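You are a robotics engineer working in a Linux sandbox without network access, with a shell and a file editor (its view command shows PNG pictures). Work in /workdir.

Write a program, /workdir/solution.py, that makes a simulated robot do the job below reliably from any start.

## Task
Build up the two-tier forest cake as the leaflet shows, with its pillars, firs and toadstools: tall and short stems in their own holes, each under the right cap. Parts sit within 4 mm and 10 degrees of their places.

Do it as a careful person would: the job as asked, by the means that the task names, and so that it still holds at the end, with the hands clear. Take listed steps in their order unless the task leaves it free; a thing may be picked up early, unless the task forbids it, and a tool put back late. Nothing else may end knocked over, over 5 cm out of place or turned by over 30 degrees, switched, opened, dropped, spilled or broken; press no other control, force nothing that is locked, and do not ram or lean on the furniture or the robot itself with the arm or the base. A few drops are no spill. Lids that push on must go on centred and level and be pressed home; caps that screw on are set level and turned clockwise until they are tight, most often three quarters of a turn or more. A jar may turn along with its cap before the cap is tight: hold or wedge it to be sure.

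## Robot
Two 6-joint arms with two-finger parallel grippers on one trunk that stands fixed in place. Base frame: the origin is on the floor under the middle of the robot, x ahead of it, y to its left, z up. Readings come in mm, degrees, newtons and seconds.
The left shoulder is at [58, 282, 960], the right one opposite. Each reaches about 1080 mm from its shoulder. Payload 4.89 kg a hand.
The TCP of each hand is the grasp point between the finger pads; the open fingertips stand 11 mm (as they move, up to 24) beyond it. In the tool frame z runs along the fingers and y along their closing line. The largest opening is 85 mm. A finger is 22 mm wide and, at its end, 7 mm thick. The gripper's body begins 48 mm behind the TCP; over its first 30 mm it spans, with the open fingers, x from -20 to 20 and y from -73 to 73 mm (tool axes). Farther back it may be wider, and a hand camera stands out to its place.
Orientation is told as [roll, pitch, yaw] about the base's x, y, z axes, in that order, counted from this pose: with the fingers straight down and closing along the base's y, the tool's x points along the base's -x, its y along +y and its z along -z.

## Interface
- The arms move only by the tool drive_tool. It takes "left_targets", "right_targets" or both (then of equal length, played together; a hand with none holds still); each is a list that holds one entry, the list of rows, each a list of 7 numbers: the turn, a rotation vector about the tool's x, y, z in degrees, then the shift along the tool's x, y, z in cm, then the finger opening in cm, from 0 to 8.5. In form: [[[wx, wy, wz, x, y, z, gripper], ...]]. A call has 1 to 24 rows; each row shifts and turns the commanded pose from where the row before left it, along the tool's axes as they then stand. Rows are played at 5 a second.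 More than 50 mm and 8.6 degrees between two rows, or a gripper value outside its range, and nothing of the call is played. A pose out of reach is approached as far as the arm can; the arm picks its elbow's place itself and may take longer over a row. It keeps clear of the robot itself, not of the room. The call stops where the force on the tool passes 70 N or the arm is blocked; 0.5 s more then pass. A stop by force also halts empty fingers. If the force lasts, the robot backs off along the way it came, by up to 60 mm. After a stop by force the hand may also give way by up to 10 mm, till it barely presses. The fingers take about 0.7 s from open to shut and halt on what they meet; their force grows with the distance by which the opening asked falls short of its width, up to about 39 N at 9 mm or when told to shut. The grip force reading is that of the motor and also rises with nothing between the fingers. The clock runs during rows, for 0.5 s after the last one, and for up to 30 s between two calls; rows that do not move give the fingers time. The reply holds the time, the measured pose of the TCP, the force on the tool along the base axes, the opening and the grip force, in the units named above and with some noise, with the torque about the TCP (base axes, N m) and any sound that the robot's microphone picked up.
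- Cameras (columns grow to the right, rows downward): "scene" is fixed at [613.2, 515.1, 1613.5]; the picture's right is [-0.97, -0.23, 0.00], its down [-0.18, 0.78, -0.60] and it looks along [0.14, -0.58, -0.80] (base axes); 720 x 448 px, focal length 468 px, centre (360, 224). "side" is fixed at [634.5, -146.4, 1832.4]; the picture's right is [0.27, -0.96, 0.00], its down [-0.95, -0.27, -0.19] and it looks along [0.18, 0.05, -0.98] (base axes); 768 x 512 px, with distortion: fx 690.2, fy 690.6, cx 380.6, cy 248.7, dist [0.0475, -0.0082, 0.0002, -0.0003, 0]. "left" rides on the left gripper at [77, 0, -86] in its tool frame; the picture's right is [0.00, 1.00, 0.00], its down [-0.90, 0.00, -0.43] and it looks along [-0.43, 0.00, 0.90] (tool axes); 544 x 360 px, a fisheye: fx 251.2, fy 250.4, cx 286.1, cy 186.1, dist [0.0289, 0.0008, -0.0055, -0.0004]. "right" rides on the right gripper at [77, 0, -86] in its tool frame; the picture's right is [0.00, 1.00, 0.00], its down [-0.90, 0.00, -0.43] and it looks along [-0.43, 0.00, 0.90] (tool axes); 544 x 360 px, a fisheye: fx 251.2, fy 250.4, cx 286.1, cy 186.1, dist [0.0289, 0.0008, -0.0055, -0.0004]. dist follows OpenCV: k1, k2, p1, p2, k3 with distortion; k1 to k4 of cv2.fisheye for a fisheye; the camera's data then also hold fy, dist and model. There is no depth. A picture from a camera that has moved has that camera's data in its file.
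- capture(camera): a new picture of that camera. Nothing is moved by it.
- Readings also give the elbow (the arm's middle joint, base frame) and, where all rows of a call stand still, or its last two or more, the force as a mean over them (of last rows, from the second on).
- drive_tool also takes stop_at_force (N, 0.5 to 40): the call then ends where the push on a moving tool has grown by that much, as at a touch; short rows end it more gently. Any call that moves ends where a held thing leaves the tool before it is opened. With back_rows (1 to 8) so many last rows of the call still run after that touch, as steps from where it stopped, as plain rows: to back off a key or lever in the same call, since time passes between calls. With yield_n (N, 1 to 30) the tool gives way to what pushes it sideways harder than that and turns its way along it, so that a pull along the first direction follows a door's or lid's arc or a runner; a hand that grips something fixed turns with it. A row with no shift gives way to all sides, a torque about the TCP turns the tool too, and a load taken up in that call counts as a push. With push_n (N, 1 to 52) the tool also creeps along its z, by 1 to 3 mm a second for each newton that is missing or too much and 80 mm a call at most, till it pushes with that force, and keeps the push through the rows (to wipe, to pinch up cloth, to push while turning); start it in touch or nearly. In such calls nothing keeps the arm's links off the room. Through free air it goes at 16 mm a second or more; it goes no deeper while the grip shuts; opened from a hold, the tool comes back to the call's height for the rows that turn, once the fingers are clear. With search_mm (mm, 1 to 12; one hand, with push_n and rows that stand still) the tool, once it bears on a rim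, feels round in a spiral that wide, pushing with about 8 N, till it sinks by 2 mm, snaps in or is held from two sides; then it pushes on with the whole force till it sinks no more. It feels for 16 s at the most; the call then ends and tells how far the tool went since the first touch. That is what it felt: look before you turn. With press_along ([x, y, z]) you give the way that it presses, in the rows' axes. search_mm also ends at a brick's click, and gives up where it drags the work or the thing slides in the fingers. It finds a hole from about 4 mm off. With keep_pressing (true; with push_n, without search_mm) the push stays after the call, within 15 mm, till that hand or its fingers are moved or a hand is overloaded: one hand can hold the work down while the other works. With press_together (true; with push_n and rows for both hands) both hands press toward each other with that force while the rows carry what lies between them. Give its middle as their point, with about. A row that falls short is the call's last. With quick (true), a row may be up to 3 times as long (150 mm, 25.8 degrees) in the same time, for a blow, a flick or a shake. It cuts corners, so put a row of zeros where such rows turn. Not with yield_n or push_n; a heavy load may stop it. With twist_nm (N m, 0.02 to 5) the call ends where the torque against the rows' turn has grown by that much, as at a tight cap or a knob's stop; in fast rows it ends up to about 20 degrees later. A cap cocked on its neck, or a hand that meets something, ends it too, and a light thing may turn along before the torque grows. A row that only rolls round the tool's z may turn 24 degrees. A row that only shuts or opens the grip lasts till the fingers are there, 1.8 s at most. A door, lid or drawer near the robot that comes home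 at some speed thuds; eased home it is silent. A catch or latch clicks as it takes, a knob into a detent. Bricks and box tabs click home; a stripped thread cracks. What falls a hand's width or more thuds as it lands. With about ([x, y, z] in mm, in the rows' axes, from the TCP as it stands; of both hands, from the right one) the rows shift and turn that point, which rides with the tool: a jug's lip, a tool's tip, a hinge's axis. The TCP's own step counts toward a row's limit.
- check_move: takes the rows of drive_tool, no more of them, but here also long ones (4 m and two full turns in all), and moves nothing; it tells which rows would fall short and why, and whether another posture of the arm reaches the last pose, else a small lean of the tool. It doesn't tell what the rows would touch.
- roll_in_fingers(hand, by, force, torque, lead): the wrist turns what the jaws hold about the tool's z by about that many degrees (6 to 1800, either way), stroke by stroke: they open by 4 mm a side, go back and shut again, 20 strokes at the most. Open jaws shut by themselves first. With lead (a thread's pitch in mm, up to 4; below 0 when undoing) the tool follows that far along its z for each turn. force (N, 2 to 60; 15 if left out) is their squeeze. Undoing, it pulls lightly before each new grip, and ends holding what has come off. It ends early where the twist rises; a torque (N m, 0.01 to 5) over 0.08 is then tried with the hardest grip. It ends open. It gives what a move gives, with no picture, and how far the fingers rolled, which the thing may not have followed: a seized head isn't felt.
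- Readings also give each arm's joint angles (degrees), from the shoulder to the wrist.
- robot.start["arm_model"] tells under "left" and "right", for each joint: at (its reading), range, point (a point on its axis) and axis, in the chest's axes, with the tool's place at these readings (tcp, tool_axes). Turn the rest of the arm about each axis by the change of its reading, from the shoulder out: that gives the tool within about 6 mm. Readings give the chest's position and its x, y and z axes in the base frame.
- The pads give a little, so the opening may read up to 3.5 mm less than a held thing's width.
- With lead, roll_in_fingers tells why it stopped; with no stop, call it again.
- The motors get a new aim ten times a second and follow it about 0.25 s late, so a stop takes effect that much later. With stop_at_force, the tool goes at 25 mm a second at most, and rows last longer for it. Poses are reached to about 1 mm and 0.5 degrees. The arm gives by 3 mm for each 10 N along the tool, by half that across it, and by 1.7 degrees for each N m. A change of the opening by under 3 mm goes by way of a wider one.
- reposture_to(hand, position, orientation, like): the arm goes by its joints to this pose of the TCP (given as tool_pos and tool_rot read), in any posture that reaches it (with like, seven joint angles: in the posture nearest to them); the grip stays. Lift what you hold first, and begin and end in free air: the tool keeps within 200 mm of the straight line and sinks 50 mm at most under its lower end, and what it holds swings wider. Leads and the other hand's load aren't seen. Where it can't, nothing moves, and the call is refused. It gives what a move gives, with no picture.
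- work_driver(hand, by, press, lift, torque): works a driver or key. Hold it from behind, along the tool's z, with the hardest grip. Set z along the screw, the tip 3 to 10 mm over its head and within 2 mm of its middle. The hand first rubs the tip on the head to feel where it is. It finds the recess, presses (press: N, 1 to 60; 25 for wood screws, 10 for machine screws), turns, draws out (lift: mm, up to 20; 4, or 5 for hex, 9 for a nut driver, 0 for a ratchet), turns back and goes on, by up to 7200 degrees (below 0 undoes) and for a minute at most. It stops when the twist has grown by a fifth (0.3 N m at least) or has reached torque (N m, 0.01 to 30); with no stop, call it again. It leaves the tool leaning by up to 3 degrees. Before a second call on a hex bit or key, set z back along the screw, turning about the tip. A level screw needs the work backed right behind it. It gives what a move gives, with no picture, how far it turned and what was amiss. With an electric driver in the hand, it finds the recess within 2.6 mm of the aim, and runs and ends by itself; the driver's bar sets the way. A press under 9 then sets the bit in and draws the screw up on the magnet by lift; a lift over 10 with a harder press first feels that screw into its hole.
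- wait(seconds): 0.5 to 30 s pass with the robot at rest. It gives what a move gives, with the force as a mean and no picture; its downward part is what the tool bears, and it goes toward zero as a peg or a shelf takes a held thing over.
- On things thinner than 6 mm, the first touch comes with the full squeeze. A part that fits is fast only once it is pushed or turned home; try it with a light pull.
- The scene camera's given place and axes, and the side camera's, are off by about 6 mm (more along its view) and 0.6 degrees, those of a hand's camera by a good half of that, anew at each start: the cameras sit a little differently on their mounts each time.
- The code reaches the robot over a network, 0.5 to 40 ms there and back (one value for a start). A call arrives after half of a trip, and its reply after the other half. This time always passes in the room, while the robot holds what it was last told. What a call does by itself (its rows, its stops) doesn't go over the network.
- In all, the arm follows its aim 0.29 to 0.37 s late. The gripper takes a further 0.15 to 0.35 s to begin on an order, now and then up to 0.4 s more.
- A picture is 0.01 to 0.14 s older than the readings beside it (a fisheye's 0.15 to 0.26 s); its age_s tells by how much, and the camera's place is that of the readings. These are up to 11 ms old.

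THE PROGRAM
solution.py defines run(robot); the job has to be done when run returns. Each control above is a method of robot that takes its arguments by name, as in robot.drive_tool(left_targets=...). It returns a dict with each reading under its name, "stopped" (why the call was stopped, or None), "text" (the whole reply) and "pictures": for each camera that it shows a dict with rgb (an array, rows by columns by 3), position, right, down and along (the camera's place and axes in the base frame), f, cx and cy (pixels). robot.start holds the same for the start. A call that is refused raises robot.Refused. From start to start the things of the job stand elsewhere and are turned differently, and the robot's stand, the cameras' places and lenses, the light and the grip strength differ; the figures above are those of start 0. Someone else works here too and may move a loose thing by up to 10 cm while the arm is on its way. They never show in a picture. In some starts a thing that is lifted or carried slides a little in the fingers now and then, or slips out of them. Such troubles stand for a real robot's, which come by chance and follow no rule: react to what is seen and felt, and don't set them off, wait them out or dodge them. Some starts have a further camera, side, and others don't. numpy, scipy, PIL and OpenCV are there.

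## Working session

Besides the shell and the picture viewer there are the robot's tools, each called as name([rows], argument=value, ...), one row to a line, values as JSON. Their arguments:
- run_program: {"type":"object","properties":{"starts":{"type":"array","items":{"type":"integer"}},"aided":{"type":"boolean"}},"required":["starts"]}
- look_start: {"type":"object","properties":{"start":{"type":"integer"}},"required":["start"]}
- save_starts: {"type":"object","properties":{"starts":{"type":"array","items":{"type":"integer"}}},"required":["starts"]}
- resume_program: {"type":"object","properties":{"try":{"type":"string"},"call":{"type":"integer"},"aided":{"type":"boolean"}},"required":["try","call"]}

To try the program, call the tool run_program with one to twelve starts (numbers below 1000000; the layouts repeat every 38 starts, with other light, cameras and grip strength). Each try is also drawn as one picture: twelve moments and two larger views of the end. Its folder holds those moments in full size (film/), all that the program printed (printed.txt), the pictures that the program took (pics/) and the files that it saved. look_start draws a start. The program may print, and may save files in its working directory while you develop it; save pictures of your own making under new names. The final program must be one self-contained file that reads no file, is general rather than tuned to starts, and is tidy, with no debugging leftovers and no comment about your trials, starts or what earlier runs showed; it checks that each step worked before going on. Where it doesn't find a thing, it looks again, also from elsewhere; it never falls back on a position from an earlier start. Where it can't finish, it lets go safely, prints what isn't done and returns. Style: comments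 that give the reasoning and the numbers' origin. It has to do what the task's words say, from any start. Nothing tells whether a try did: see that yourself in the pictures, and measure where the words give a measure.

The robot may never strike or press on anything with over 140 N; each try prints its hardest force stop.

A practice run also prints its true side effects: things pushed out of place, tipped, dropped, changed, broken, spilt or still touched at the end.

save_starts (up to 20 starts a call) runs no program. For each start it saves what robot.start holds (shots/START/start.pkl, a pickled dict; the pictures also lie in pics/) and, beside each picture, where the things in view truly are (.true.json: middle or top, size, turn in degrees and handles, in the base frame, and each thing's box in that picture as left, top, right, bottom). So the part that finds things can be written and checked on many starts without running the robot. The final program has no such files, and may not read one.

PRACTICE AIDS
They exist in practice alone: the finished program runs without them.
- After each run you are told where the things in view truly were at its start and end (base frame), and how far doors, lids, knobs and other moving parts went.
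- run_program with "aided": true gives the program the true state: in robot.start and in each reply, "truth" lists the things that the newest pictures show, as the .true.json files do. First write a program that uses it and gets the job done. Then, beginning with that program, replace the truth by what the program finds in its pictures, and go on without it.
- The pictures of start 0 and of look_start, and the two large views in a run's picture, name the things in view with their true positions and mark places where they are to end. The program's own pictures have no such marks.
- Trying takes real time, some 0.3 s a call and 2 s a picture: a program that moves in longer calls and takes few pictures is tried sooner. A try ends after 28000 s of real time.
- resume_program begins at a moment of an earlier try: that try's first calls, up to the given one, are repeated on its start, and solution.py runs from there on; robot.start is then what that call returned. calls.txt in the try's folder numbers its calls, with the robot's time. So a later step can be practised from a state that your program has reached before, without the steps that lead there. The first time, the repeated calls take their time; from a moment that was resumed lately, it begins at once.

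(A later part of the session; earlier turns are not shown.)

```bash
cd /workdir; cat src/p3_view.py src/p4_bench.py
```

```text
# ---------------------------------------------------------------------------------------------
# Pictures
# ---------------------------------------------------------------------------------------------
# Colours as brightness, green over red and green over blue (logarithms, counted from the table's
# colour), and how far each strays with the shade; read off the parts in close-up pictures.
COLOURS = {name: np.array(rows) for name, rows in {
    "board": [(-0.29, 0.25, 0.32), (0.6, 0.08, 0.10)],
    "rack": [(-0.22, -0.14, 0.07), (0.4, 0.05, 0.07)],
    "slate": [(-0.57, 0.11, -0.22), (0.4, 0.06, 0.06)],
    "fir": [(-0.79, 0.34, 0.11), (0.4, 0.12, 0.09)],
    "red": [(-0.20, -0.47, -0.16), (0.5, 0.20, 0.10)],
    "yellow": [(-0.10, -0.07, 0.41), (0.5, 0.08, 0.14)],
    "brown": [(-0.33, -0.165, -0.03), (0.35, 0.06, 0.07)],
    "cream": [(0.0, 0.03, -0.02), (0.6, 0.08, 0.12)],       # the table, and the flank of an upright stem
    "white": [(0.2, 0.08, -0.13), (0.5, 0.09, 0.11)],       # the same flank when it faces the light
}.items()}


class View:
    """A picture with its camera."""

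    def __init__(self, picture, mount=np.zeros(6), tint=None):
        self.picture = picture
        self.tint = tint    # the table's colour as this camera shows it
        self.rgb = picture["rgb"].astype(np.float32)
        self.grey = self.rgb.mean(axis=2)
        # Logarithms make an edge as strong in shadow as in light; the 12 keeps the grain of black down.
        self.log = np.log(cv2.GaussianBlur(self.rgb, (0, 0), 0.7) + 12.0)
        self.free = np.ones(self.grey.shape, np.uint8)      # 1 where the picture shows the scene
        if picture.get("model") == "fisheye":
            rows, columns = np.indices(self.grey.shape)
            self.free[np.hypot(columns - picture["cx"], rows - picture["cy"]) > 1.1 * picture["f"]] = 0
        left, _, right = np.linalg.svd(np.stack([picture[k] for k in ("right", "down", "along")], 1))
        self.given_axes = left @ right
        self.remount(mount)
        self.hands = []     # (boxes, place, axes) of the hands, which may hide things
        self.load = None    # and a part that one of them holds
        self.maps = {}

    def retint(self, tint):
        self.tint, self.maps = tint, {}

    def remount(self, mount):
        self.eye = self.picture["position"] + self.given_axes @ mount[:3]
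        self.axes = self.given_axes @ turn(mount[3:])

    def project(self, points):
        """Pixel (column, row) of base-frame points."""
        camera = self.picture
        x, y, z = np.moveaxis((points - self.eye) @ self.axes, -1, 0)
        if camera.get("model") == "fisheye":
            radius = np.hypot(x, y) + 1e-9
            angle = np.arctan2(radius, z)
            scale = angle * np.polyval([*camera["dist"][::-1], 1.0], np.minimum(angle, 1.5) ** 2) / radius
        else:
            scale = 1 / np.maximum(z, 1.0)
            if "dist" in camera:    # the tangential terms stay far below a pixel
                scale = scale * np.polyval([*camera["dist"][1::-1], 1.0], np.minimum((x * x + y * y) * scale ** 2, 2))
        return np.stack([camera["cx"] + camera["f"] * x * scale,
                         camera["cy"] + camera.get("fy", camera["f"]) * y * scale], -1)

    @staticmethod
    def sample(image, pixels):
        """Values of an image at pixels of any array shape; 0 outside it."""
        flat = pixels.reshape(-1, 2).astype(np.float32)
        padded = np.pad(flat, ((0, -len(flat) % 1024 or 1024), (0, 0))).reshape(-1, 1024, 2)    # remap wants a picture
        values = cv2.remap(image, padded, None, cv2.INTER_LINEAR)
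        return values.reshape(-1, *image.shape[2:])[:len(flat)].reshape(pixels.shape[:-1] + image.shape[2:])

    def shows(self, pixels):
        return self.sample(self.free, pixels) > 0

    def likeness(self, name):
        """How well each pixel fits a colour, 0 to 1.  The cream parts are hardly told from the table
        by their colour, but what faces upward on them is whiter: "spot" marks such small patches."""
        if name not in self.maps:
            if name == "spot":
                raised = cv2.morphologyEx(self.log[..., 2], cv2.MORPH_TOPHAT, (disc(11, 1, 11) > 0.5).astype(np.uint8))
                bluer = (self.log[..., 2] - self.log[..., 0]) - np.float32(self.tint[2] - self.tint[0])
                self.maps[name] = np.clip(raised / 0.2 - 0.15, 0, 1) * np.clip(bluer / 0.08 - 0.9, 0, 1)
            else:
                colour = (self.log - self.tint) @ np.array([[1 / 3, -1, 0], [1 / 3, 1, 1], [1 / 3, 0, -1]])
                mean, spread = COLOURS[name]
                self.maps[name] = np.exp(-0.5 * np.sum(((colour - mean) / spread) ** 2, axis=2)).astype(np.float32)
        return self.maps[name]

    def edge_field(self):
        """Each pixel's edge as a vector at twice its normal's angle, so that dark-to-light and
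        light-to-dark count alike.  Faint edges reach nearly the same length, 1, as strong ones."""
        gx, gy = (cv2.Sobel(self.log, -1, *order, scale=1 / 8) for order in ((1, 0), (0, 1)))
        field = np.stack([dot(gx, gx) - dot(gy, gy), 2 * dot(gx, gy)], -1)
        strength = norm(field)
        floor = 4 * np.percentile(strength[self.free > 0], 30) + 1e-4       # keeps the grain down
        return (field / (cv2.dilate(strength, np.ones((3, 3), np.uint8)) + floor)[..., None]).astype(np.float32)

    def behind_hands(self, points):
        hidden = [boxes_block(boxes + np.array([-1, 1] * 3), p, R, self.eye, points) for boxes, p, R in self.hands]
        return np.any(hidden + ([self.load.blocks(self.eye, points)] if self.load else []), axis=0)

    def hide_hand(self, arm):
        """Marks where a hand covers the picture."""
        for box in hand_boxes(arm.opening)[:9 if norm(arm.p - self.eye) < 125 else None]:
            points = box_points(box + 0.7 * np.array([-1, 1] * 3), 20.0) @ arm.R.T + arm.p
            points = points[(points - self.eye) @ self.axes[:, 2] > 5]
            if len(points) > 2:
                cv2.fillConvexPoly(self.free, cv2.convexHull(self.project(points).round().astype(np.int32)), 0)

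    def flat(self, image, middle, half, size):
        """An image laid out on the level plane round a point, at size mm a cell (rows along x, columns
        along y), and where that is in sight."""
        x, y = [np.arange(-round(h / size), round(h / size) + 1) * size for h in np.broadcast_to(half, 2)]
        pixels = self.project(middle + np.stack(np.broadcast_arrays(x[:, None], y, 0.0), -1))
        return self.sample(image, pixels), self.shows(pixels)


def disc(radius, size, half):
    """A square of cells, half mm to each side, that holds 1 within a radius and 0 outside it."""
    steps = np.arange(-round(half / size), round(half / size) + 1) * size
    return np.clip((radius - np.hypot(steps[:, None], steps)) / size + 0.5, 0, 1).astype(np.float32)


def hole_map(view, middle, half, radius, size):
    """How much each cell of the plane round a point looks like the middle of a dark hole, -1 to 1."""
    rim = round((radius + 3.0) / size) * size
    image, seen = view.flat(view.log.mean(axis=2), middle, round(half / size) * size + rim, size)
    template = 1 - disc(radius, size, rim)
    match = cv2.matchTemplate(image, template, cv2.TM_CCOEFF_NORMED)
    whole = cv2.matchTemplate(seen.astype(np.float32), np.ones_like(template), cv2.TM_CCORR) > 0.9 * template.size
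    return np.where(whole, match, 0.0)


def find_hole(view, mouth, radius, search):
    """The middle of a hole's mouth within search mm of where it is expected, or None."""
    if unit(view.eye - mouth)[2] < 0.35:    # seen so flat that it is a slit
        return None
    match = hole_map(view, mouth, search, radius, 0.5)
    if match.max() < 0.7:
        return None
    mouth = mouth + [*(np.array(np.unravel_index(match.argmax(), match.shape)) - len(match) // 2) * 0.5, 0.0]
    # The rim is where it gets brighter fastest along each spoke; a circle is laid through that.
    spokes, steps = heading(np.arange(32) * 360 / 32), np.arange(radius - 2.2, radius + 2.2, 0.1)
    pixels = view.project(mouth + spokes[:, None] * steps[:, None])
    profiles = map_coordinates(view.grey, [pixels[..., 1], pixels[..., 0]], order=3, prefilter=False, mode="nearest")
    rim = steps[gaussian_filter1d(profiles, 3, axis=1, order=1, mode="nearest").argmax(axis=1)]
    fit = least_squares(lambda c: spokes[:, :2] @ c[:2] + c[2] - rim, [0, 0, radius], loss="cauchy", f_scale=0.2)
    if np.median(abs(fit.fun)) > 0.3 or abs(fit.x[2] - radius) > 0.8:
        return None
    return mouth + [*fit.x[:2], 0.0]


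def match_holes(views, holes, middle, search, yaws):
    """The pose (x, y, yaw) near middle at which a pattern of holes fits the views best, and how well."""
    extent = np.ceil(max(norm(mouth[:2]) for mouth, _ in holes)) + 1
    maps = {(z, radius): np.max([hole_map(view, np.array([*middle[:2], z]), extent + search, radius, 1.0)
                                 for view in views], axis=0).clip(0) ** 2
            for z, radius in {(mouth[2], radius) for mouth, radius in holes}}
    width, best = 2 * int(search) + 1, (-1.0, None)
    for yaw in yaws:
        total = 0
        for mouth, radius in holes:
            x, y = (on_table((0, 0, yaw), mouth)[:2] + extent).round().astype(int)
            total = total + maps[mouth[2], radius][x:x + width, y:y + width] / len(holes)
        if total.max() > best[0]:
            shift = np.array(np.unravel_index(total.argmax(), total.shape)) - int(search)
            best = (total.max(), np.array([*(middle[:2] + shift), yaw]))
    return best[1], best[0]


def sight_holes(view, pose, holes, search):
    """Those of a body's holes that a view shows: their places on the body, and where they are seen."""
    found = [(mouth, find_hole(view, on_table(pose, mouth), radius, search)) for mouth, radius in holes]
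    found = [pair for pair in found if pair[1] is not None]
    return np.array([pair[0] for pair in found]).reshape(-1, 3), np.array([pair[1] for pair in found]).reshape(-1, 3)


def fit_pose(pose, mouths, seen):
    """Moves a body's pose so that its holes lie where they were seen; the old pose counts a little,
    which settles what a single hole leaves open."""
    def misfit(x):
        return np.r_[(on_table(x, mouths) - seen)[:, :2].ravel(), 0.03 * (x - pose) * [1, 1, 3]]

    fit = least_squares(misfit, pose, loss="soft_l1", f_scale=0.4)
    return fit.x, norm(on_table(fit.x, mouths) - seen)


def calibrate(cake, shots):
    """Fits the cake's pose and the mounts of the hand cameras to the holes seen in shots, a list of
    (arm, view).  Returns the pose, and the typical misfit in pixels."""
    arms = list(dict.fromkeys(arm for arm, _ in shots))
    for search in (9.0, 3.0):
        sightings = []
        for arm, view in shots:
            view.remount(arm.mount)
            mouths, seen = sight_holes(view, cake, CAKE_HOLES, search)
            sightings.append((arms.index(arm), view, mouths, view.project(seen)))
        count = sum(len(mouths) for _, _, mouths, _ in sightings)
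        if count < 3 * len(shots):
            raise Trouble("too few of the cake's holes are in sight")

        def misfit(x):
            mounts, errors = x[3:].reshape(-1, 6), []
            for index, view, mouths, pixels in sightings:
                view.remount(mounts[index])
                errors.append((view.project(on_table(x[:3], mouths)) - pixels).ravel())
            # A mount is off by about 2 mm across its view, 5 along it and 0.25 degrees; a hole is seen to 0.4 pixels.
            return np.concatenate(errors + [(0.4 * mounts / [2, 2, 5, 0.25, 0.25, 0.25]).ravel()])

        fit = least_squares(misfit, np.concatenate([cake] + [arm.mount for arm in arms]), loss="soft_l1", f_scale=0.6)
        cake = fit.x[:3]
        for arm, mount in zip(arms, fit.x[3:].reshape(-1, 6)):
            arm.mount = mount
    for arm, view in shots:
        view.remount(arm.mount)
    return cake, np.median(abs(fit.fun[:2 * count]))


# ---------------------------------------------------------------------------------------------
# What stands on the table
# ---------------------------------------------------------------------------------------------
CELL = 1.5
CORNER = np.array([450.0, -900.0])      # of the grid of heights, which covers what the arms reach
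GRID = np.stack(np.indices((640, 1200)), -1) * CELL + CORNER
MARGINS = (1.5, 3.0, 4.5, 7.5, 12.0, 18.0)


def cells(points):
    index = ((points[..., :2] - CORNER) / CELL + 0.5).astype(np.int32)
    return index[..., 0].clip(0, GRID.shape[0] - 1), index[..., 1].clip(0, GRID.shape[1] - 1)


class Relief:
    """The height of everything on the table, widened by each of the margins.  The hand comes and
    goes straight up and down, so a pose is free if all of the hand is above the relief."""

    def __init__(self, heights):
        self.levels = []
        for step in np.diff(MARGINS, prepend=0.0):
            heights = cv2.dilate(heights, (disc(step, CELL, step) > 0.2).astype(np.uint8))
            self.levels.append(heights)

    def room(self, fingers, rest):
        """How much room the hand has, from 0 (none) to 4.  The fingers, whose place is known best, get
        by with the smaller margins, and with none under their tips."""
        at_fingers, at_rest = cells(fingers), cells(rest)
        return sum(np.all(fingers[..., 2] > self.levels[k][at_fingers], axis=-1)
                   & np.all(rest[..., 2] > self.levels[k + 2][at_rest] + MARGINS[k + 2], axis=-1) for k in range(4))

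    def lift(self, points):
        """How far points have to rise to clear everything by the widest margin."""
        return np.max(self.levels[-1][cells(points)] + MARGINS[-1] - points[..., 2], axis=-1)


class Bench:
    """The things of the job, as far as they have been found."""

    def __init__(self):
        self.cake = None        # its pose: x, y, yaw
        self.trays = {}         # by kind
        self.table = np.outer([-1, 1], [np.inf, np.inf])        # its least and greatest x and y
        self.loose = []         # parts that are still to be built in
        self.built = {}         # the others, by their seat
        self.tried = collections.Counter()      # how often a part has been brought to each seat
        self.surveyed = False

    def parts(self, without=()):
        return [part for part in self.loose + list(self.built.values()) if part not in without]

    def missing(self):
        return STOCK - collections.Counter(part.kind for part in self.parts())

    def open_holes(self):
        return [hole for hole, seat in zip(CAKE_HOLES, PILLARS + STEMS + FIRS) if seat not in self.built]

    def add(self, part):
        """Books a part as built in if it sits in a seat, else as loose.  At a seat's depth it can only be
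        in the hole or on the pin, whatever the pictures make of the last millimetres sideways.  What
        comes out the same after a second try is held to the task's own 4 mm and 10 degrees."""
        for seat in SEATS:
            foot = on_table(self.cake, seat.foot)
            aside, (height, lean) = norm((part.foot - foot)[:2]), (2.5, 8.0) if self.tried[seat] < 2 else (4.0, 10.0)
            if seat.kind == part.kind and aside < 8.0 and abs(part.foot[2] - foot[2]) < height and part.lean < lean:
                self.built[seat] = part if aside < 3.0 else Part(part.kind, foot)
                return
        self.loose.append(part)

    def remove(self, part):
        self.loose = [other for other in self.loose if other is not part]
        self.built = {seat: other for seat, other in self.built.items() if other is not part}

    def move_cake(self, pose):
        """What is built in goes along."""
        rotation = turn(UP * (pose[2] - self.cake[2]))
        shift = np.append(pose[:2], 0) - rotation @ np.append(self.cake[:2], 0)
        self.cake, self.built = pose, {seat: part.moved(rotation, shift) for seat, part in self.built.items()}

    def within_table(self, points, margin):
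        return np.all((points[..., :2] > self.table[0] + margin) & (points[..., :2] < self.table[1] - margin))

    def floor(self, points):
        """The height of the surface that a thing would rest on at these places."""
        x, y = points[..., 0], points[..., 1]
        height = np.full(x.shape, TABLE, np.float32)
        for tray in self.trays.values():
            c, s, _ = heading(tray.pose[2])
            u, v = x - tray.pose[0], y - tray.pose[1]
            height[(abs(c * u + s * v) < tray.half[0]) & (abs(c * v - s * u) < tray.half[1])] = tray.top
        if self.cake is not None:
            distance = np.hypot(x - self.cake[0], y - self.cake[1])
            height[distance < BOARD_RADIUS] = BOARD_TOP
            height[distance < CAKE_RADIUS] = CAKE_TOP
        return height

    def hidden(self, eye, points, without=()):
        """Which points something on the table hides from an eye."""
        hidden = np.zeros(len(points), bool)
        for part in self.parts(without) + [Part("cake", [*self.cake[:2], TABLE - 0.5])]:
            # Only a part near the lines of sight needs the full test.
            reach = np.hypot(part.length / 2, part.outline[:, 1].max())
            if len(points) and norm(np.cross(unit(points - eye), part.middle - eye)).min() < reach:
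                hidden |= part.blocks(eye, points)
        for tray in self.trays.values():
            hidden |= tray.blocks(eye, points)
        return hidden

    def relief(self, without=()):
        heights = self.floor(GRID)
        slices = [np.vstack(pair) for part in self.parts(without) for rings in [part.rings(3.0, 24)]
                  for pair in zip(rings, rings[1:])]
        layer = np.zeros_like(heights)
        for points in sorted(slices, key=lambda points: points[:, 2].max()):
            cv2.fillConvexPoly(layer, cv2.convexHull(np.stack(cells(points)[::-1], -1)), points[:, 2].max())
        heights = np.maximum(heights, layer)
        # Away from the job's things the table has not been looked at closely, so it counts as taken:
        # by boxes and the like, and behind the cake by the leaflet, which leans back and is 280 high.
        known = heights > TABLE
        for part in without:
            known[cells(part.rings())] = True
        distance = CELL * cv2.distanceTransform((~known).astype(np.uint8), cv2.DIST_L2, 5).clip(0, 1000)
        behind = GRID[..., 0].astype(np.float32) - (self.cake[0] + 185.0 if self.cake is not None else 900.0)
        unknown = np.maximum(np.clip(2 * (distance - 90), 0, 65), np.clip(2 * np.minimum(behind, distance - 15), 0, 280))
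        if not self.surveyed:
            unknown = np.maximum(unknown, 120.0)    # as high as a pillar in the rack
        return Relief(np.maximum(heights, TABLE + unknown).astype(np.float32))


# ---------------------------------------------------------------------------------------------
# Getting about
# ---------------------------------------------------------------------------------------------
ARM_GAP = 30.0      # kept between the two arms; the robot itself stops them at about 10
SLACK = 4.0         # degrees kept from the joints' ends
PARKING = np.array([480.0, 520.0, 1050.0])      # of the left hand: clear of the table and of all that the other arm does


class Rig:
    """The two arms over the bench.  One of them is parked, unless it comes to look at a part that the
    other holds.  It then leaves first, by the way it came, so that the arms never get entangled."""

    def __init__(self, robot):
        self.arms = []
        self.arms += [Arm(robot, side, self.arms) for side in ("left", "right")]
        self.bench = Bench()
        self.visitor = None     # the arm that has come to look

    def other(self, arm):
        return self.arms[arm is self.arms[0]]

    def cloud(self, arm, p, R):
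        """Points all over an arm and what it holds."""
        points = list(arm.body(p, R, arm.opening))
        if arm.held:
            points.append(arm.held.rings(8.0, 8).reshape(-1, 3) @ np.swapaxes(R, -1, -2) + p[..., None, :])
        return np.concatenate(points, axis=-2)

    def gap_to_other(self, arm):
        """A function that tells how near an arm in some tool poses comes to the other one, up to ARM_GAP.
        An arm that holds a part is about to go down and then up."""
        def shape(arm, p, R, stride=1):
            return [(self.cloud(arm, p, R)[:, ::stride], 0.0), (arm.chain(arm.joints(p, R)[0])[2], LINK_RADIUS)]

        other = self.other(arm)
        rises = np.linspace(-80 if other.held.kind == "pillar" else -30, 50, 5) if other.held else np.zeros(1)
        trees = [(cKDTree(points.reshape(-1, 3)), radius)
                 for points, radius in shape(other, other.p + np.outer(rises, UP), np.array([other.R] * len(rises)))]
        return lambda p, R: np.min([tree.query(points, distance_upper_bound=ARM_GAP + mine + theirs)[0].min(axis=-1) - mine - theirs
                                    for points, mine in shape(arm, p, R, 2) for tree, theirs in trees], axis=0).clip(None, ARM_GAP)

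    def route(self, arm, p, R, relief, least=ARM_GAP):
        """Poses that lead from above the arm's pose to above a goal and keep at least some gap to the
        other arm, or None.  The joints turn evenly, so none runs into its end; the hand rises once, as
        far as it has to, and sinks once."""
        t, ends = np.linspace(0, 1, 90), np.array([arm.p, arm.p, p, p])
        outward, gap, best = (ends - arm.base) * [1, 1, 0], self.gap_to_other(arm), None
        for draw, tuck in ((0, 0), (0, 25), (90, 0), (180, 0), (180, 35)):
            # An outstretched arm cannot rise: it then bends its elbow on the way, or first draws the hand straight in.
            stops = ends - unit(outward) * np.minimum([0, draw, draw, 0], (norm(outward) - 550).clip(0))[:, None]
            q, ticks = arm.joints(stops, np.array([arm.R, arm.R, R, R]))[0], [0, draw / 1000, 1 - draw / 1000, 1]
            q = np.stack([np.interp(t, ticks, angles) for angles in q.T], -1)
            places, axes, _ = arm.chain(q + tuck * np.outer(np.sin(np.pi * t), [0, -0.5, 1, 0.5, 0, 0]))
            heights = np.maximum(places[:, 2] + relief.lift(self.cloud(arm, places, axes)),
                                 np.linspace(arm.p[2], p[2], len(t)))
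            heights = maximum_filter1d(heights, 3)
            places[:, 2] = np.minimum(np.maximum.accumulate(heights), np.maximum.accumulate(heights[::-1])[::-1])
            if arm.joints(places, axes)[1].min() > 0:
                nearest = gap(np.vstack([np.linspace(arm.p, places[0], 4), places[::2], np.linspace(places[-1], p, 4)]),
                              np.concatenate([[arm.R] * 4, axes[::2], [R] * 4])).min()
                if nearest >= least:
                    best, least = (places, axes), nearest
                if nearest >= ARM_GAP:
                    break
        return best

    def drive(self, arm, p, R, relief, descend=True):
        """Takes a hand to a pose, or to the end of the route straight above it."""
        route = self.route(arm, p, R, relief, least=ARM_GAP / 3)
        if route is None:
            raise Trouble(f"the {arm.side} arm finds no way to {p.round()}")
        places, axes = route
        # Rows of at most 35 mm and 7.5 degrees; the robot rounds corners, which the margins allow for.
        rotations = Rotation.from_matrix(axes)
        turns = np.degrees((rotations[1:] * rotations[:-1].inv()).magnitude())
        clock = np.r_[0, np.cumsum(np.maximum(norm(np.diff(places, axis=0)) / 35, turns / 7.5) + 1e-6)]
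        ticks = np.linspace(0, clock[-1], int(clock[-1]) + 2)[1:]
        rows = zip(np.stack([np.interp(ticks, clock, v) for v in places.T], -1), Slerp(clock, rotations)(ticks).as_matrix())
        stop = (places[0, 2] - arm.p[2] > 2 and arm.move(places[0])) or arm.follow(rows)
        if not stop and descend and norm(arm.p - places[-1]) < 8 and places[-1, 2] - p[2] > 2:
            stop, places = arm.move(p, R), [p]
        if stop or norm(arm.p - places[-1]) > 8:
            raise Trouble(f"the {arm.side} arm did not get to its goal: {stop or 'it fell short'}")

    def park(self, arm):
        if self.visitor not in (None, arm):
            self.park(self.visitor)
        place = PARKING * [1, arm.sign, 1]
        if norm(arm.p - place) > 20:
            self.drive(arm, place, tool_axes(0, 0, 0), self.bench.relief())
        self.visitor = None

    def make_room(self, arm):
        """Gets ready for an arm to set out: the other is parked, or else this one sets out from its parking."""
        self.park(arm if self.other(arm).held else self.other(arm))

    def travel(self, arm, p, R, relief=None, descend=True):
        self.make_room(arm)
        self.visitor = arm if self.other(arm).held else None
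        self.drive(arm, p, R, relief or self.bench.relief(), descend)

    def shoot(self, arm):
        """A picture from a hand where it stands, with the hands that may hide things in it."""
        view = arm.look()
        view.hands = [(hand_boxes(a.opening)[:9 if a is arm else None], a.p, a.R) for a in self.arms]
        return view

    def vantage(self, arm, points, cost, distance, without, relief):
        """A tool pose from which the arm's camera sees points, or None.  cost rates the directions from
        the points to the camera; 1 weighs as much as a degree off the ideal direction."""
        other, target = self.other(arm), points.mean(axis=0)
        # The target shows above the picture's middle, away from the fingers, by the angle "raised".
        azimuth, elevation, twist, stretch, raised = combinations(
            np.arange(0, 360, 15), (-30, -15, 0, 15, 25, 35, 45, 60, 75, 89), np.arange(0, 360, 30), (1.0, 1.25, 1.55), (8, 24))
        outward = heading(azimuth) * np.cos(np.radians(elevation))[:, None] + np.outer(np.sin(np.radians(elevation)), UP)
        right = heading(azimuth + 90)
        aim = np.stack([right, np.cross(right, outward), -outward], -1)
        R = aim @ turn(np.outer(twist, UP)) @ turn(np.outer(raised, [-1, 0, 0])) @ CAMERA_AXES.T
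        eyes = target + distance * stretch[:, None] * outward
        p = eyes - R @ CAMERA
        q, slack = arm.joints(p, R)
        costs = (cost(outward) + 60 * (stretch - 1) + 0.06 * abs(q - arm.joints(arm.p, arm.R)[0]).max(axis=1)
                 + 0.5 * np.maximum(angle_between(R[..., 2], -UP) - 60, 0) + (0.1 if other.held else 0.6) * raised)
        order = np.flatnonzero(slack > 2 * SLACK)
        order = order[np.argsort(costs[order])]
        gap, best, unseen, blocked = self.gap_to_other(arm), (np.inf, None), {}, 0
        for batch in np.array_split(order, len(order) // 100 + 1):
            if not len(batch) or costs[batch[0]] > best[0] or blocked > 40:
                break
            batch = batch[relief.lift(self.cloud(arm, p[batch], R[batch])) < 0]
            for k in batch[gap(p[batch], R[batch]) >= ARM_GAP] if len(batch) else []:
                key = tuple(eyes[k].round())
                if key not in unseen:
                    hidden = self.bench.hidden(eyes[k], points, without)
                    unseen[key] = np.mean(hidden | boxes_block(hand_boxes(other.opening), other.p, other.R, eyes[k], points))
                if costs[k] + 150 * unseen[key] < best[0]:
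                    if self.route(arm, p[k], R[k], relief):
                        best = (costs[k] + 150 * unseen[key], (p[k], R[k]))
                    else:
                        blocked += 1
        return best[1]

    def observe(self, arms, points, cost, distance=200.0, without=()):
        """A picture of points from the first of some arms whose camera gets to see them well."""
        relief = self.bench.relief()
        for arm in arms:
            self.make_room(arm)
            pose = self.vantage(arm, points, cost, distance, without, relief)
            if pose:
                self.travel(arm, *pose, relief)
                return self.shoot(arm)
        raise Trouble(f"no camera gets to see {points.mean(axis=0).round()}")


def looking_from(azimuth, elevation):
    """A cost for Rig.vantage that asks for one direction."""
    ideal = heading(azimuth) * np.cos(np.radians(elevation)) + UP * np.sin(np.radians(elevation))
    return lambda outward: angle_between(outward, ideal)
```

```bash
cd /workdir; cat src/p5_find.py src/p6_plan.py
```

```text
# ---------------------------------------------------------------------------------------------
# Finding things
# ---------------------------------------------------------------------------------------------
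OFFSETS = np.arange(-14.0, 14.1, 0.5)       # pixels across an expected edge at which it is looked for
SCATTER = np.random.default_rng(0).normal(size=(400, 6))


def freedoms(shifts=(), turns=()):
    """The ways a thing may be off, as rows of a shift and a turn, each of the size to be expected."""
    return np.array([[*shift, 0, 0, 0] for shift in shifts] + [[0, 0, 0, *spin] for spin in turns], float)


def leeway(level, height, lean, spin=0.0):
    return freedoms(np.diag([level, level, height]), np.diag([lean, lean, spin]))


class Match:
    """A thing's edges laid over pictures.  For each point of them that is in sight: how much there is
    an edge at each offset across it, and how far it shifts as the thing moves."""

    def __init__(self, thing, views, bench, without=()):
        self.thing = thing
        profiles, slopes, weights, rims = [np.zeros((0, len(OFFSETS)))], [np.zeros((0, 6))], [[]], [[]]
        self.sight = 0.0        # how many whole sights of the thing the views add up to
        for view in views:
            points, directions = thing.edges(view.eye)
            count = len(points)
            keep = view.shows(view.project(points)) & ~view.behind_hands(points)
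            points, directions = points[keep], directions[keep]
            keep = ~bench.hidden(view.eye, points, without)
            points, directions = points[keep], directions[keep]
            if len(points) < 8:
                continue
            pixels = view.project(points)
            jacobian = view.project(points[:, None] + np.eye(3)) - pixels[:, None]
            along = np.einsum("nk,nkj->nj", directions, jacobian)
            normal = unit(along[:, ::-1] * [1, -1])
            doubled = np.stack([normal[:, 0] ** 2 - normal[:, 1] ** 2, 2 * normal[:, 0] * normal[:, 1]], -1)
            field = view.sample(view.edge_field, pixels[:, None] + OFFSETS[:, None] * normal[:, None])
            profiles.append(dot(field, doubled[:, None]))
            slope = dot(jacobian, normal[:, None])
            slopes.append(np.hstack([slope, np.radians(np.cross(points - thing.middle, slope))]))
            weights.append(np.minimum(norm(along), 1.5))        # by the edge's length in the picture
            rims.append(abs(directions @ thing.axis) < 0.01)
            self.sight += len(points) / count
        self.profiles, self.slopes, self.weights = np.vstack(profiles), np.vstack(slopes), np.concatenate(weights)
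        self.rims = np.concatenate(rims)
        self.score = self.rate(self.profiles[:, abs(OFFSETS) < 0.6].max(axis=1))

    def rate(self, found):
        """A score from 0 to 1.  Rims and flanks both have to fit, as any long edge would do for a flank."""
        overall = self.weights @ found / (self.weights.sum() + 10)
        rims, flanks = ((weights @ found + 10 * overall) / (weights.sum() + 10)
                        for weights in (self.weights * self.rims, self.weights * (1 - self.rims)))
        return np.sqrt(np.maximum(rims, 0) * np.maximum(flanks, 0))

    def shifted(self, step):
        rotation = turn(step[3:])
        return self.thing.moved(rotation, self.thing.middle - rotation @ self.thing.middle + step[:3])

    def scatter(self, ways, blur):
        """The best of many trial steps, and its score."""
        trials = SCATTER[:, :len(ways)] * np.linspace(0, 1.1, len(SCATTER))[:, None] ** 0.5
        index = np.rint((self.slopes @ (trials @ ways).T - OFFSETS[0]) * 2).astype(int).clip(0, len(OFFSETS) - 1)
        profiles = gaussian_filter1d(self.profiles.clip(-0.2), 2 * blur, axis=1)    # shading must not outvote a thin edge
        scores = self.rate(np.take_along_axis(profiles, index, axis=1))
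        best = np.argmax(scores - 0.003 * dot(trials, trials))
        return trials[best] @ ways, scores[best]

    def polish(self, ways, so_far):
        """The step that draws each point to the edge beside it, by least squares.  Edges are seen to
        about a pixel, and neighbouring points err together, so that each counts for a tenth."""
        slopes, x = self.slopes @ ways.T, np.zeros(len(ways))
        so_far = so_far @ np.linalg.pinv(ways)
        for width in (1.6, 1.6, 1.2, 1.2, 0.9, 0.9, 0.9, 0.9):
            pull = self.profiles.clip(0) ** 2 * np.exp(-0.5 * ((OFFSETS - (slopes @ x)[:, None]) / width) ** 2)
            mass = pull.sum(axis=1) + 1e-9
            weighted = slopes.T * (0.3 * self.weights * mass / (mass + 1))
            x = np.linalg.solve(weighted @ slopes + np.eye(len(ways)), weighted @ (pull @ OFFSETS / mass) - so_far)
        return x @ ways


def fit(thing, views, bench, ways):
    """Moves a thing, in the given ways, to where the pictures show its edges, and scores it."""
    without, total = [thing], np.zeros(6)
    for stage in range(4):
        match = Match(thing, views, bench, without)
        step = match.scatter(ways / (1 + 2 * stage), 1.5 - 0.7 * stage)[0] if stage < 2 else match.polish(ways, total)
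        thing, total = match.shifted(step), total + step
    match = Match(thing, views, bench, without)
    thing.score, thing.sight = match.score, match.sight
    return thing


def facing(views, point, count):
    """The nearest views that have a point in their picture."""
    views = [view for view in views if view.shows(view.project(point))]
    return sorted(views, key=lambda view: norm(view.eye - point))[:count]


def colour_map(views, name, points):
    """How well points have a colour in all views; near views count for more."""
    total = weights = 1e-3
    for view in views:
        pixels = view.project(points)
        weight = view.shows(pixels) / (1 + (norm(points - view.eye) / 300) ** 4)
        total, weights = total + weight * view.sample(view.likeness(name), pixels), weights + weight
    return (total / (weights + 0.15)).astype(np.float32)


def level_grid(middle, half, size, z):
    x, y = [middle[k] + np.arange(-half[k], half[k] + 1e-6, size) for k in (0, 1)]
    return np.stack(np.broadcast_arrays(x[:, None], y, z), -1)


def best_match(image, template):
    match = cv2.filter2D(image, -1, template.astype(np.float32), borderType=cv2.BORDER_CONSTANT)
    return match.max(), np.unravel_index(match.argmax(), match.shape)


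def table_tint(view):
    """The table's colour in a picture, roughly: most of what the hands see at first is table."""
    image, seen = view.flat(view.log, np.array([850.0, 0.0, TABLE]), (200, 500), 5.0)
    return np.median(image[seen], axis=0)


def board_tint(views, bench):
    """The same from the cake's board, which is the same green on any table."""
    points, colours = on_table(bench.cake, polar(140.0, 0, BOARD_TOP) @ turn(np.outer(np.arange(0, 360, 3), UP))), []
    for view in views:
        pixels = view.project(points)
        colours += list(view.sample(view.log, pixels)[view.shows(pixels) & ~bench.hidden(view.eye, points)])
    return np.median(colours, axis=0) - [-0.3, -0.05, -0.37]


def relocate(pose, holes, views, bench):
    """The pose of the cake or the rack by those of its holes that the views show, and how many they are."""
    sightings = []
    for view in views:
        rims = [on_table(pose, mouth + radius * heading(np.arange(0, 360, 90)) + UP) for mouth, radius in holes]
        clear = [hole for hole, rim in zip(holes, rims) if norm(rim[0] - view.eye) < 330
                 and not np.any(view.behind_hands(rim) | bench.hidden(view.eye, rim))]
        sightings.append((view, *sight_holes(view, pose, clear, 5.0)))

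    def misfit(x):
        """In pixels, of which a hole is off by half a one; the old pose is good to 1.5 mm and 0.7 degrees."""
        errors = [(view.project(on_table(x, mouths)) - view.project(seen)).ravel() for view, mouths, seen in sightings]
        return np.concatenate(errors + [0.5 * (x - pose) / [1.5, 1.5, 0.7]])

    return least_squares(misfit, pose, loss="soft_l1", f_scale=0.5).x, sum(len(seen) for _, _, seen in sightings)


def find_cake(views):
    """The middle of the cake, roughly, by its green board; or None."""
    grid = level_grid((850, 0), (400, 700), 4.0, BOARD_TOP)
    ring = disc(BOARD_RADIUS, 4.0, 172) - disc(CAKE_RADIUS + 4, 4.0, 172)
    score, at = best_match(colour_map(views, "board", grid), (2 * ring - disc(170, 4.0, 172)) / ring.sum())
    return grid[at][:2] if score > 0.15 else None


def find_tray(kind, views, bench):
    """The rack or the slate, by its colour and then by its rim; or None."""
    half, top = TRAYS[kind]
    grid, patch = level_grid(bench.cake, (320, 640), 4.0, top), level_grid((0, 0), (168, 168), 4.0, 0.0)
    image, found = colour_map(views, kind, grid), []
    for yaw in range(0, 180, 6):
        outside = np.max(abs(patch @ turn(UP * yaw))[..., :2] - half, axis=-1)
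        score, at = best_match(image, (2.0 * (outside < 0) - (outside < 18)) / np.sum(outside < 0))
        found.append((score, *grid[at][:2], yaw))
    score, *pose = max(found)
    tray = Tray(kind, pose)
    tray = fit(tray, facing(views, tray.middle, 6), bench, leeway(5, 0, 0, 3))
    return tray if score > 0.15 and tray.score > 0.25 else None


def find_table(views, bench):
    """Where the table ends, if it does within 160 mm of the things on it.  The robot faces it squarely,
    and its edge is a line at table height across which the colour steps (by 0.3 or more) in all views."""
    taken = GRID[bench.floor(GRID) > TABLE]
    box, table = np.array([taken.min(axis=0), taken.max(axis=0)]), np.outer([-1, 1], [np.inf, np.inf])
    for end, k in np.ndindex(2, 2):
        lines = box[end, k] + (2 * end - 1) * np.arange(-12.0, 160, 3)
        points = np.full((len(lines), 120, 3), TABLE)
        points[..., k], points[..., 1 - k] = lines[:, None], np.linspace(*box[:, 1 - k], 120)
        pixels = [view.project(points) for view in views]
        colours, seen = (np.concatenate([look(view, at) for view, at in zip(views, pixels)], axis=1)
                         for look in (lambda view, at: view.sample(view.log, at), View.shows))
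        steps = [norm(np.median((after - before)[both], axis=0)) if both.any() else 0.0
                 for before, after, both in zip(colours, colours[2:], seen[:-2] & seen[2:])]
        if max(steps) > 0.15:
            table[end, k] = lines[np.argmax(steps) + 1]
    return table


def usual_leeway(part):
    """How far off a part that rests somewhere may be from a first guess."""
    if part.kind in CAPS:
        return leeway(4, 2, 8)
    if part.lean < 20:
        return leeway(3, 0.4, 1.5)
    level, down = across(part.axis)
    return freedoms([3 * level, part.length / 8 * part.axis, 1.5 * down], [4 * level, 10 * UP])


def colour_fit(part, views, bench):
    """How well the part has its colour where the views show it, 0 to 1."""
    name = part.kind if part.kind in COLOURS else "cream" if part.lean < 45 else "white"
    heights = np.linspace(0.7, 0.85, 5) if part.kind == "tier" else np.linspace(0.35, 0.75, 5)
    found = [0.0]
    for view in views:
        points = part.at(heights * part.length)
        points = points + unit(view.eye - points) * part.radius(heights * part.length)[:, None]
        pixels = view.project(points)
        seen = view.shows(pixels) & ~view.behind_hands(points) & ~bench.hidden(view.eye, points, [part])
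        found += list(view.sample(view.likeness(name), pixels)[seen])
    return np.mean(found)


def peaks(image, shapes, count):
    """The cells at which an image best shows one of the shapes on an empty ground, and which shape."""
    matches = []
    for shape in shapes:
        ground = cv2.dilate(shape, disc(3, 1, 3).round().astype(np.uint8)) - shape
        matches.append(cv2.filter2D(image, -1, shape / shape.sum() - 0.8 * ground / ground.sum()))
    match = np.max(matches, axis=0)
    found = np.argwhere((match == cv2.dilate(match, np.ones((9, 9), np.uint8))) & (match > 0.06))
    found = sorted(map(tuple, found), key=lambda at: -match[at])[:count]
    return [(at, int(np.argmax([match[at] for match in matches]))) for at in found]


def lying(kind, place, way, bench):
    """The pose in which a part lies with its middle over a place, pointing one way: its weight is as
    low as it can get."""
    shape = Part(kind, np.zeros(3))
    along = np.linspace(-0.5, 0.5, 81) * shape.length
    radii = shape.radius(along + shape.length / 2)
    pitch = np.radians(np.arange(-40.0, 41.0))[:, None]
    floor = bench.floor(place + (along * np.cos(pitch))[..., None] * way)
    z = np.max(floor + radii * np.cos(pitch) - along * np.sin(pitch), axis=1)
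    k = np.argmin(z + np.average(along, weights=radii ** 2) * np.sin(pitch[:, 0]))
    axis = np.cos(pitch[k]) * way + np.sin(pitch[k]) * UP
    return Part(kind, [*place[:2], z[k]] - shape.length / 2 * axis, axis)


def sitting(kind, place, bench):
    """The same for a cap that sits on its underside, which may be across an edge."""
    radius, height = OUTLINE[kind][0, 1], OUTLINE[kind][-1, 0]
    way, slant = combinations(np.arange(0, 360, 15), np.arange(0, 37, 3))
    rotations = turn(heading(way) * slant[:, None])
    spoke, share = combinations(np.arange(0, 360, 15), (0.2, 0.4, 0.6, 0.8, 0.97))
    points = (heading(spoke) * radius * share[:, None] - 0.4 * height * UP) @ np.swapaxes(rotations, 1, 2)     # from its weight
    z = np.max(bench.floor(points + place) - points[..., 2], axis=1)
    axis = rotations[z.argmin()] @ UP
    return Part(kind, [*place[:2], z.min()] - 0.4 * height * axis, axis)


def at_rest(guess, part, bench):
    """The nearest pose in which a part, fitted from a guess, can stay by itself."""
    floor = bench.floor(part.middle[None])[0]
    if guess.lean < 20 and not -7 < guess.foot[2] - floor < 12:     # in a hole or on a pin
        return guess
    if part.kind in CAPS:
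        return sitting(part.kind, part.middle, bench) if part.lean < 90 else Part(part.kind, [*part.middle[:2], floor + part.length], -UP)
    if part.lean < 20:
        return Part(part.kind, [*part.middle[:2], floor])
    return lying(part.kind, part.middle, unit(part.axis * [1, 1, 0]), bench)


def hole_guesses(kind, bench):
    """Poses that a part would have in the rack, or built in."""
    if kind not in CAPS + ("tier",) and "rack" in bench.trays:
        for mouth in on_table(bench.trays["rack"].pose, RACK_MOUTHS):
            yield Part(kind, mouth - rack_depth(kind) * UP)
    for seat in SEATS:
        if seat.kind == kind and bench.tried[seat]:
            yield Part(kind, on_table(bench.cake, seat.foot))


def colour_guesses(kind, count, views, bench, middle, half):
    """Poses for a part wherever its colour shows at the height at which it would if it stood or lay there."""
    size, colour = 2.5, kind if kind in COLOURS else "spot"
    floor, patch = level_grid(middle, half, size, 0.0), level_grid((0, 0), (70, 70), size, 0.0)
    floor[..., 2] = bench.floor(floor)
    length, radius = OUTLINE[kind][-1, 0], OUTLINE[kind][:, 1].max()
    height, spread = (10.0, radius) if kind in CAPS else (38.0, 10.0) if kind == "fir" else (length - 5, 7.0)
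    for at, _ in peaks(colour_map(views, colour, floor + UP * height), [disc(spread, size, 30)], count):
        yield sitting(kind, floor[at], bench) if kind in CAPS else Part(kind, floor[at])
        if kind in CAPS:
            yield Part(kind, floor[at] + length * UP, -UP)
    if kind in CAPS + ("tier",):
        return
    extent = 22.0 if kind == "fir" else length / 2      # only a fir's crown is green
    ways = heading(np.arange(0, 180.0, 15))
    shapes = [((abs(patch @ way) < extent) & (abs(patch @ np.cross(UP, way)) < 0.75 * radius)).astype(np.float32) for way in ways]
    for (at, k), sign in itertools.product(peaks(colour_map(views, colour, floor + UP * 11), shapes, count), (1, -1)):
        # Near a step in the floor, a little more to the front or back makes for quite another slope.
        poses = [lying(kind, floor[at] + shift * ways[k], sign * ways[k], bench) for shift in (0, -9, 9)]
        yield from (pose for n, pose in enumerate(poses) if all(angle_between(pose.axis, other.axis) > 5 for other in poses[:n]))


def confirm(guess, views, bench, known=False):
    """A guess, fitted to the pictures, or None if they do not bear it out.  True parts score from 0.3
    upward, and mere chance up to 0.2.  Less colour is asked of a part that is known to have been there."""
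    views = facing(views, guess.middle, 6)
    if not known and colour_fit(guess, views, bench) < 0.15:
        return None
    match = Match(guess, views[:4], bench)
    step, score = match.scatter(usual_leeway(guess), 1.5)
    if score < 0.06 and not known:
        return None
    part = fit(match.shifted(step), views, bench, usual_leeway(guess))
    # Edges leave a part's height and lean in doubt, so a pose of rest wins unless it fits clearly worse.
    resting = at_rest(guess, part, bench)
    resting = fit(resting, views, bench, 0.3 * usual_leeway(resting))
    part = resting if resting.score > 0.85 * part.score else part
    core = part.at(np.linspace(0.1 if part.lean > 20 else 0.7, 0.9, 9) * part.length)
    possible = np.all(core[:, 2] >= bench.floor(core)) and bench.within_table(part.middle, 0.0)
    return part if possible and part.score > 0.24 and colour_fit(part, views, bench) > (0.08 if known else 0.25) else None


def find_parts(kinds, views, bench, middle, half):
    """Looks for the missing parts of some kinds, in holes and then in a stretch of the table.  The best
    fits are taken first, as a part also half fits guesses of other kinds at its place."""
    for in_holes in (True, False):
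        guesses = [guess for kind, count in bench.missing().items() if kind in kinds for guess in (
            hole_guesses(kind, bench) if in_holes else colour_guesses(kind, count + 6, views, bench, middle, half))]
        found = [confirm(guess, views, bench) for guess in guesses if not any(map(guess.overlaps, bench.parts()))]
        for part in sorted(filter(None, found), key=lambda part: -part.score):
            if bench.missing()[part.kind] and not any(map(part.overlaps, bench.parts())):
                bench.add(part)
# ---------------------------------------------------------------------------------------------
# Planning grips
# ---------------------------------------------------------------------------------------------
# The heights over its foot at which each kind may be gripped, the better first; a fir's are its rims.
GRIP_HEIGHTS = {"pillar": (98.0,), "tall": (36.0,), "short": (26.0, 29.0, 32.5), "fir": (28.0, 43.5, 58.4), "tier": (80.0,),
                **dict.fromkeys(CAPS, (6.5, 8.5))}
# Where on the pad that point may lie: across the pad, and back from its end.  Near a corner it holds
# less well, but only there can a slanting finger take what lies close to the table.
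PAD_SPOTS = [(0.0, 11.0), (0.0, 7.0), (0.0, 4.5)] + [(side * x, back) for x, back in ((4, 7), (6, 5), (7.5, 3.5)) for side in (1, -1)]
PLAY = 9.0          # the fingers open by so much more than a part is wide
FLOOR_GAP = 0.7     # left under the fingertips
ROOM_COSTS = np.array([np.inf, 14.0, 6.0, 2.0, 0.0])
AZIMUTHS = np.arange(0.0, 360.0, 15.0)

Grip = collections.namedtuple("Grip", "cost held width opening height style skew", defaults=(0.0, None, 0.0))
Plan = collections.namedtuple("Plan", "cost arm grip azimuth", defaults=(np.inf, None, None, None))


@functools.lru_cache(maxsize=None)
def grips(kind):
    """The ways to hold a kind of part, the best first.  Its axis lies between the pads, and may slant
    to either side of the fingers' direction; a slant costs, as the part is then pressed in sideways."""
    shape, found = Part(kind, np.zeros(3)), []
    for tilt, (rank, height), (x, back) in itertools.product(range(-90, 91, 10), enumerate(GRIP_HEIGHTS[kind]), PAD_SPOTS):
        axis, width = turn([0.0, tilt, 0.0]) @ -UP, 2 * shape.radius(height)
        held = Part(kind, np.array([x, 0.0, fingertip(width) - back]) - height * axis, axis)
        heights = np.arange(0.0, shape.length)
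        between = heights[(abs(held.at(heights)[:, 0]) < PAD_HALF) & (held.at(heights)[:, 2] < fingertip(width))]
        if 2 * shape.radius(between).max() < width + 1.8:      # else the pads would meet a wider place first
            cost = 40 / min(back, PAD_HALF - abs(x)) + 2 * rank + min(abs(tilt) / 20, 3.3) ** 2
            found.append(Grip(cost, held, width, width + PLAY, height, (kind, tilt, height)))
    return sorted(found, key=lambda grip: grip.cost)


def skew_grips(kind):
    """Grips for a lying part that the hand cannot meet squarely: opened wider, the fingers turn it as they shut."""
    found = [grip._replace(cost=grip.cost + 0.3 * abs(skew) + reach / 10, skew=skew, style=(kind, skew),
                           opening=(grip.width + 2 * reach * heading(abs(skew))[1]) / heading(skew)[0] + PLAY)
             for grip in grips(kind) for skew in (-45, -30, -15, 15, 30, 45) for reach in (12, 22)
             if abs(grip.style[1]) >= 40 and grip.height == GRIP_HEIGHTS[kind][0]]
    return sorted((grip for grip in found if grip.opening < FULL_OPENING), key=lambda grip: grip.cost)


def as_gripped(part, grip):
    """The part as it lies once the fingers have shut."""
    pivot, rotation = part.at(grip.height), turn(grip.skew * UP)
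    return part.moved(rotation, pivot - rotation @ pivot)


def poses_for(held, part, azimuths):
    """Tool poses that bring a held part onto a part's pose, turned about its axis by the azimuths."""
    first = unit(np.cross([0.0, 1.0, 0.0], held.axis))
    closing = heading(azimuths)[..., :2] @ np.array(across(part.axis))
    axis = np.broadcast_to(part.axis, closing.shape)
    R = np.stack([np.cross(closing, axis), closing, axis], -1) @ np.array([first, np.cross(held.axis, first), held.axis])
    return part.foot - R @ held.foot, R


def rate_poses(arm, grip, part, azimuths, bench, relief, give=2.5):
    """Tool poses for taking or leaving a part at each azimuth, coming from above, and what they cost;
    inf where it cannot be done.  The hand stays higher by up to give mm where the floor is in its way,
    and for what lies flat it goes down as far as the floor allows."""
    p, R = poses_for(grip.held, part, azimuths)
    tips = np.stack(combinations((-PAD_HALF, PAD_HALF), np.array([-0.5, 0.5]) * (grip.width + 7), fingertip(grip.width)), -1)
    tips = tips @ np.swapaxes(R, -1, -2) + p[:, None]
    rise = np.max(bench.floor(tips) + FLOOR_GAP - tips[..., 2], axis=1).clip(-2.5 if 45 < part.lean < 135 else 0.0)
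    p = p + np.outer(rise, UP)
    costs, slack = np.full(len(p), np.inf), arm.joints(p, R)[1]
    k = np.flatnonzero((slack > SLACK) & (rise < give))
    if len(k):
        fingers, rest = arm.body(p[k], R[k], grip.opening)
        load = grip.held.rings(12.0, 6).reshape(-1, 3) @ np.swapaxes(R[k], -1, -2) + p[k, None]
        lift = np.maximum(relief.lift(np.concatenate([fingers, rest, load], axis=1)), 35.0)
        slack = np.minimum(slack[k], arm.joints(p[k] + lift[:, None] * UP, R[k])[1])
        costs[k] = (ROOM_COSTS[relief.room(fingers, rest)] + np.where(slack > SLACK, 30 / np.maximum(slack, SLACK), np.inf)
                    + 6 * rise[k].clip(0) + 10 * abs(R[k, 2, 1])    # fingers that close level press nothing sideways
                    + 0.03 * np.maximum(-arm.sign * (p[k] - 200 * R[k, :, 2])[:, 1], 0))    # leaves the other arm its side
    return costs, p, R


def plan_grips(arms, part, goals, bench, limit=np.inf, skew=False):
    """For each goal, the best plan to take a part there: the arm, the grip, and its azimuth at the part.
    It has no arm if there is none that costs less than the limit."""
    relief, plans = bench.relief([] if skew else [part]), [Plan(limit)] * len(goals)
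    for grip, arm in itertools.product((skew_grips if skew else grips)(part.kind), arms):
        if all(plan.cost < grip.cost for plan in plans):
            break
        gripped = as_gripped(part, grip)
        surface = gripped.rings(8.0, 6)
        if skew and np.any(bench.floor(surface) > surface[..., 2] + 2):     # it has no room to turn
            continue
        taking = grip.cost + 5 * arm.setbacks[grip.style] + rate_poses(arm, grip, gripped, AZIMUTHS, bench, relief)[0]
        for k, goal in enumerate(goals):
            if taking.min() < plans[k].cost:
                leaving = rate_poses(arm, grip, goal, AZIMUTHS, bench, relief)[0]
                # The tier's pegs are hidden till it is lifted, so some turn in every quarter has to be open.
                total = taking.min() + (leaving.reshape(4, -1).min(axis=0).max() if part.kind == "tier" else leaving.min())
                if total < plans[k].cost:
                    plans[k] = Plan(total, arm, grip, AZIMUTHS[taking.argmin()])
    return plans
```

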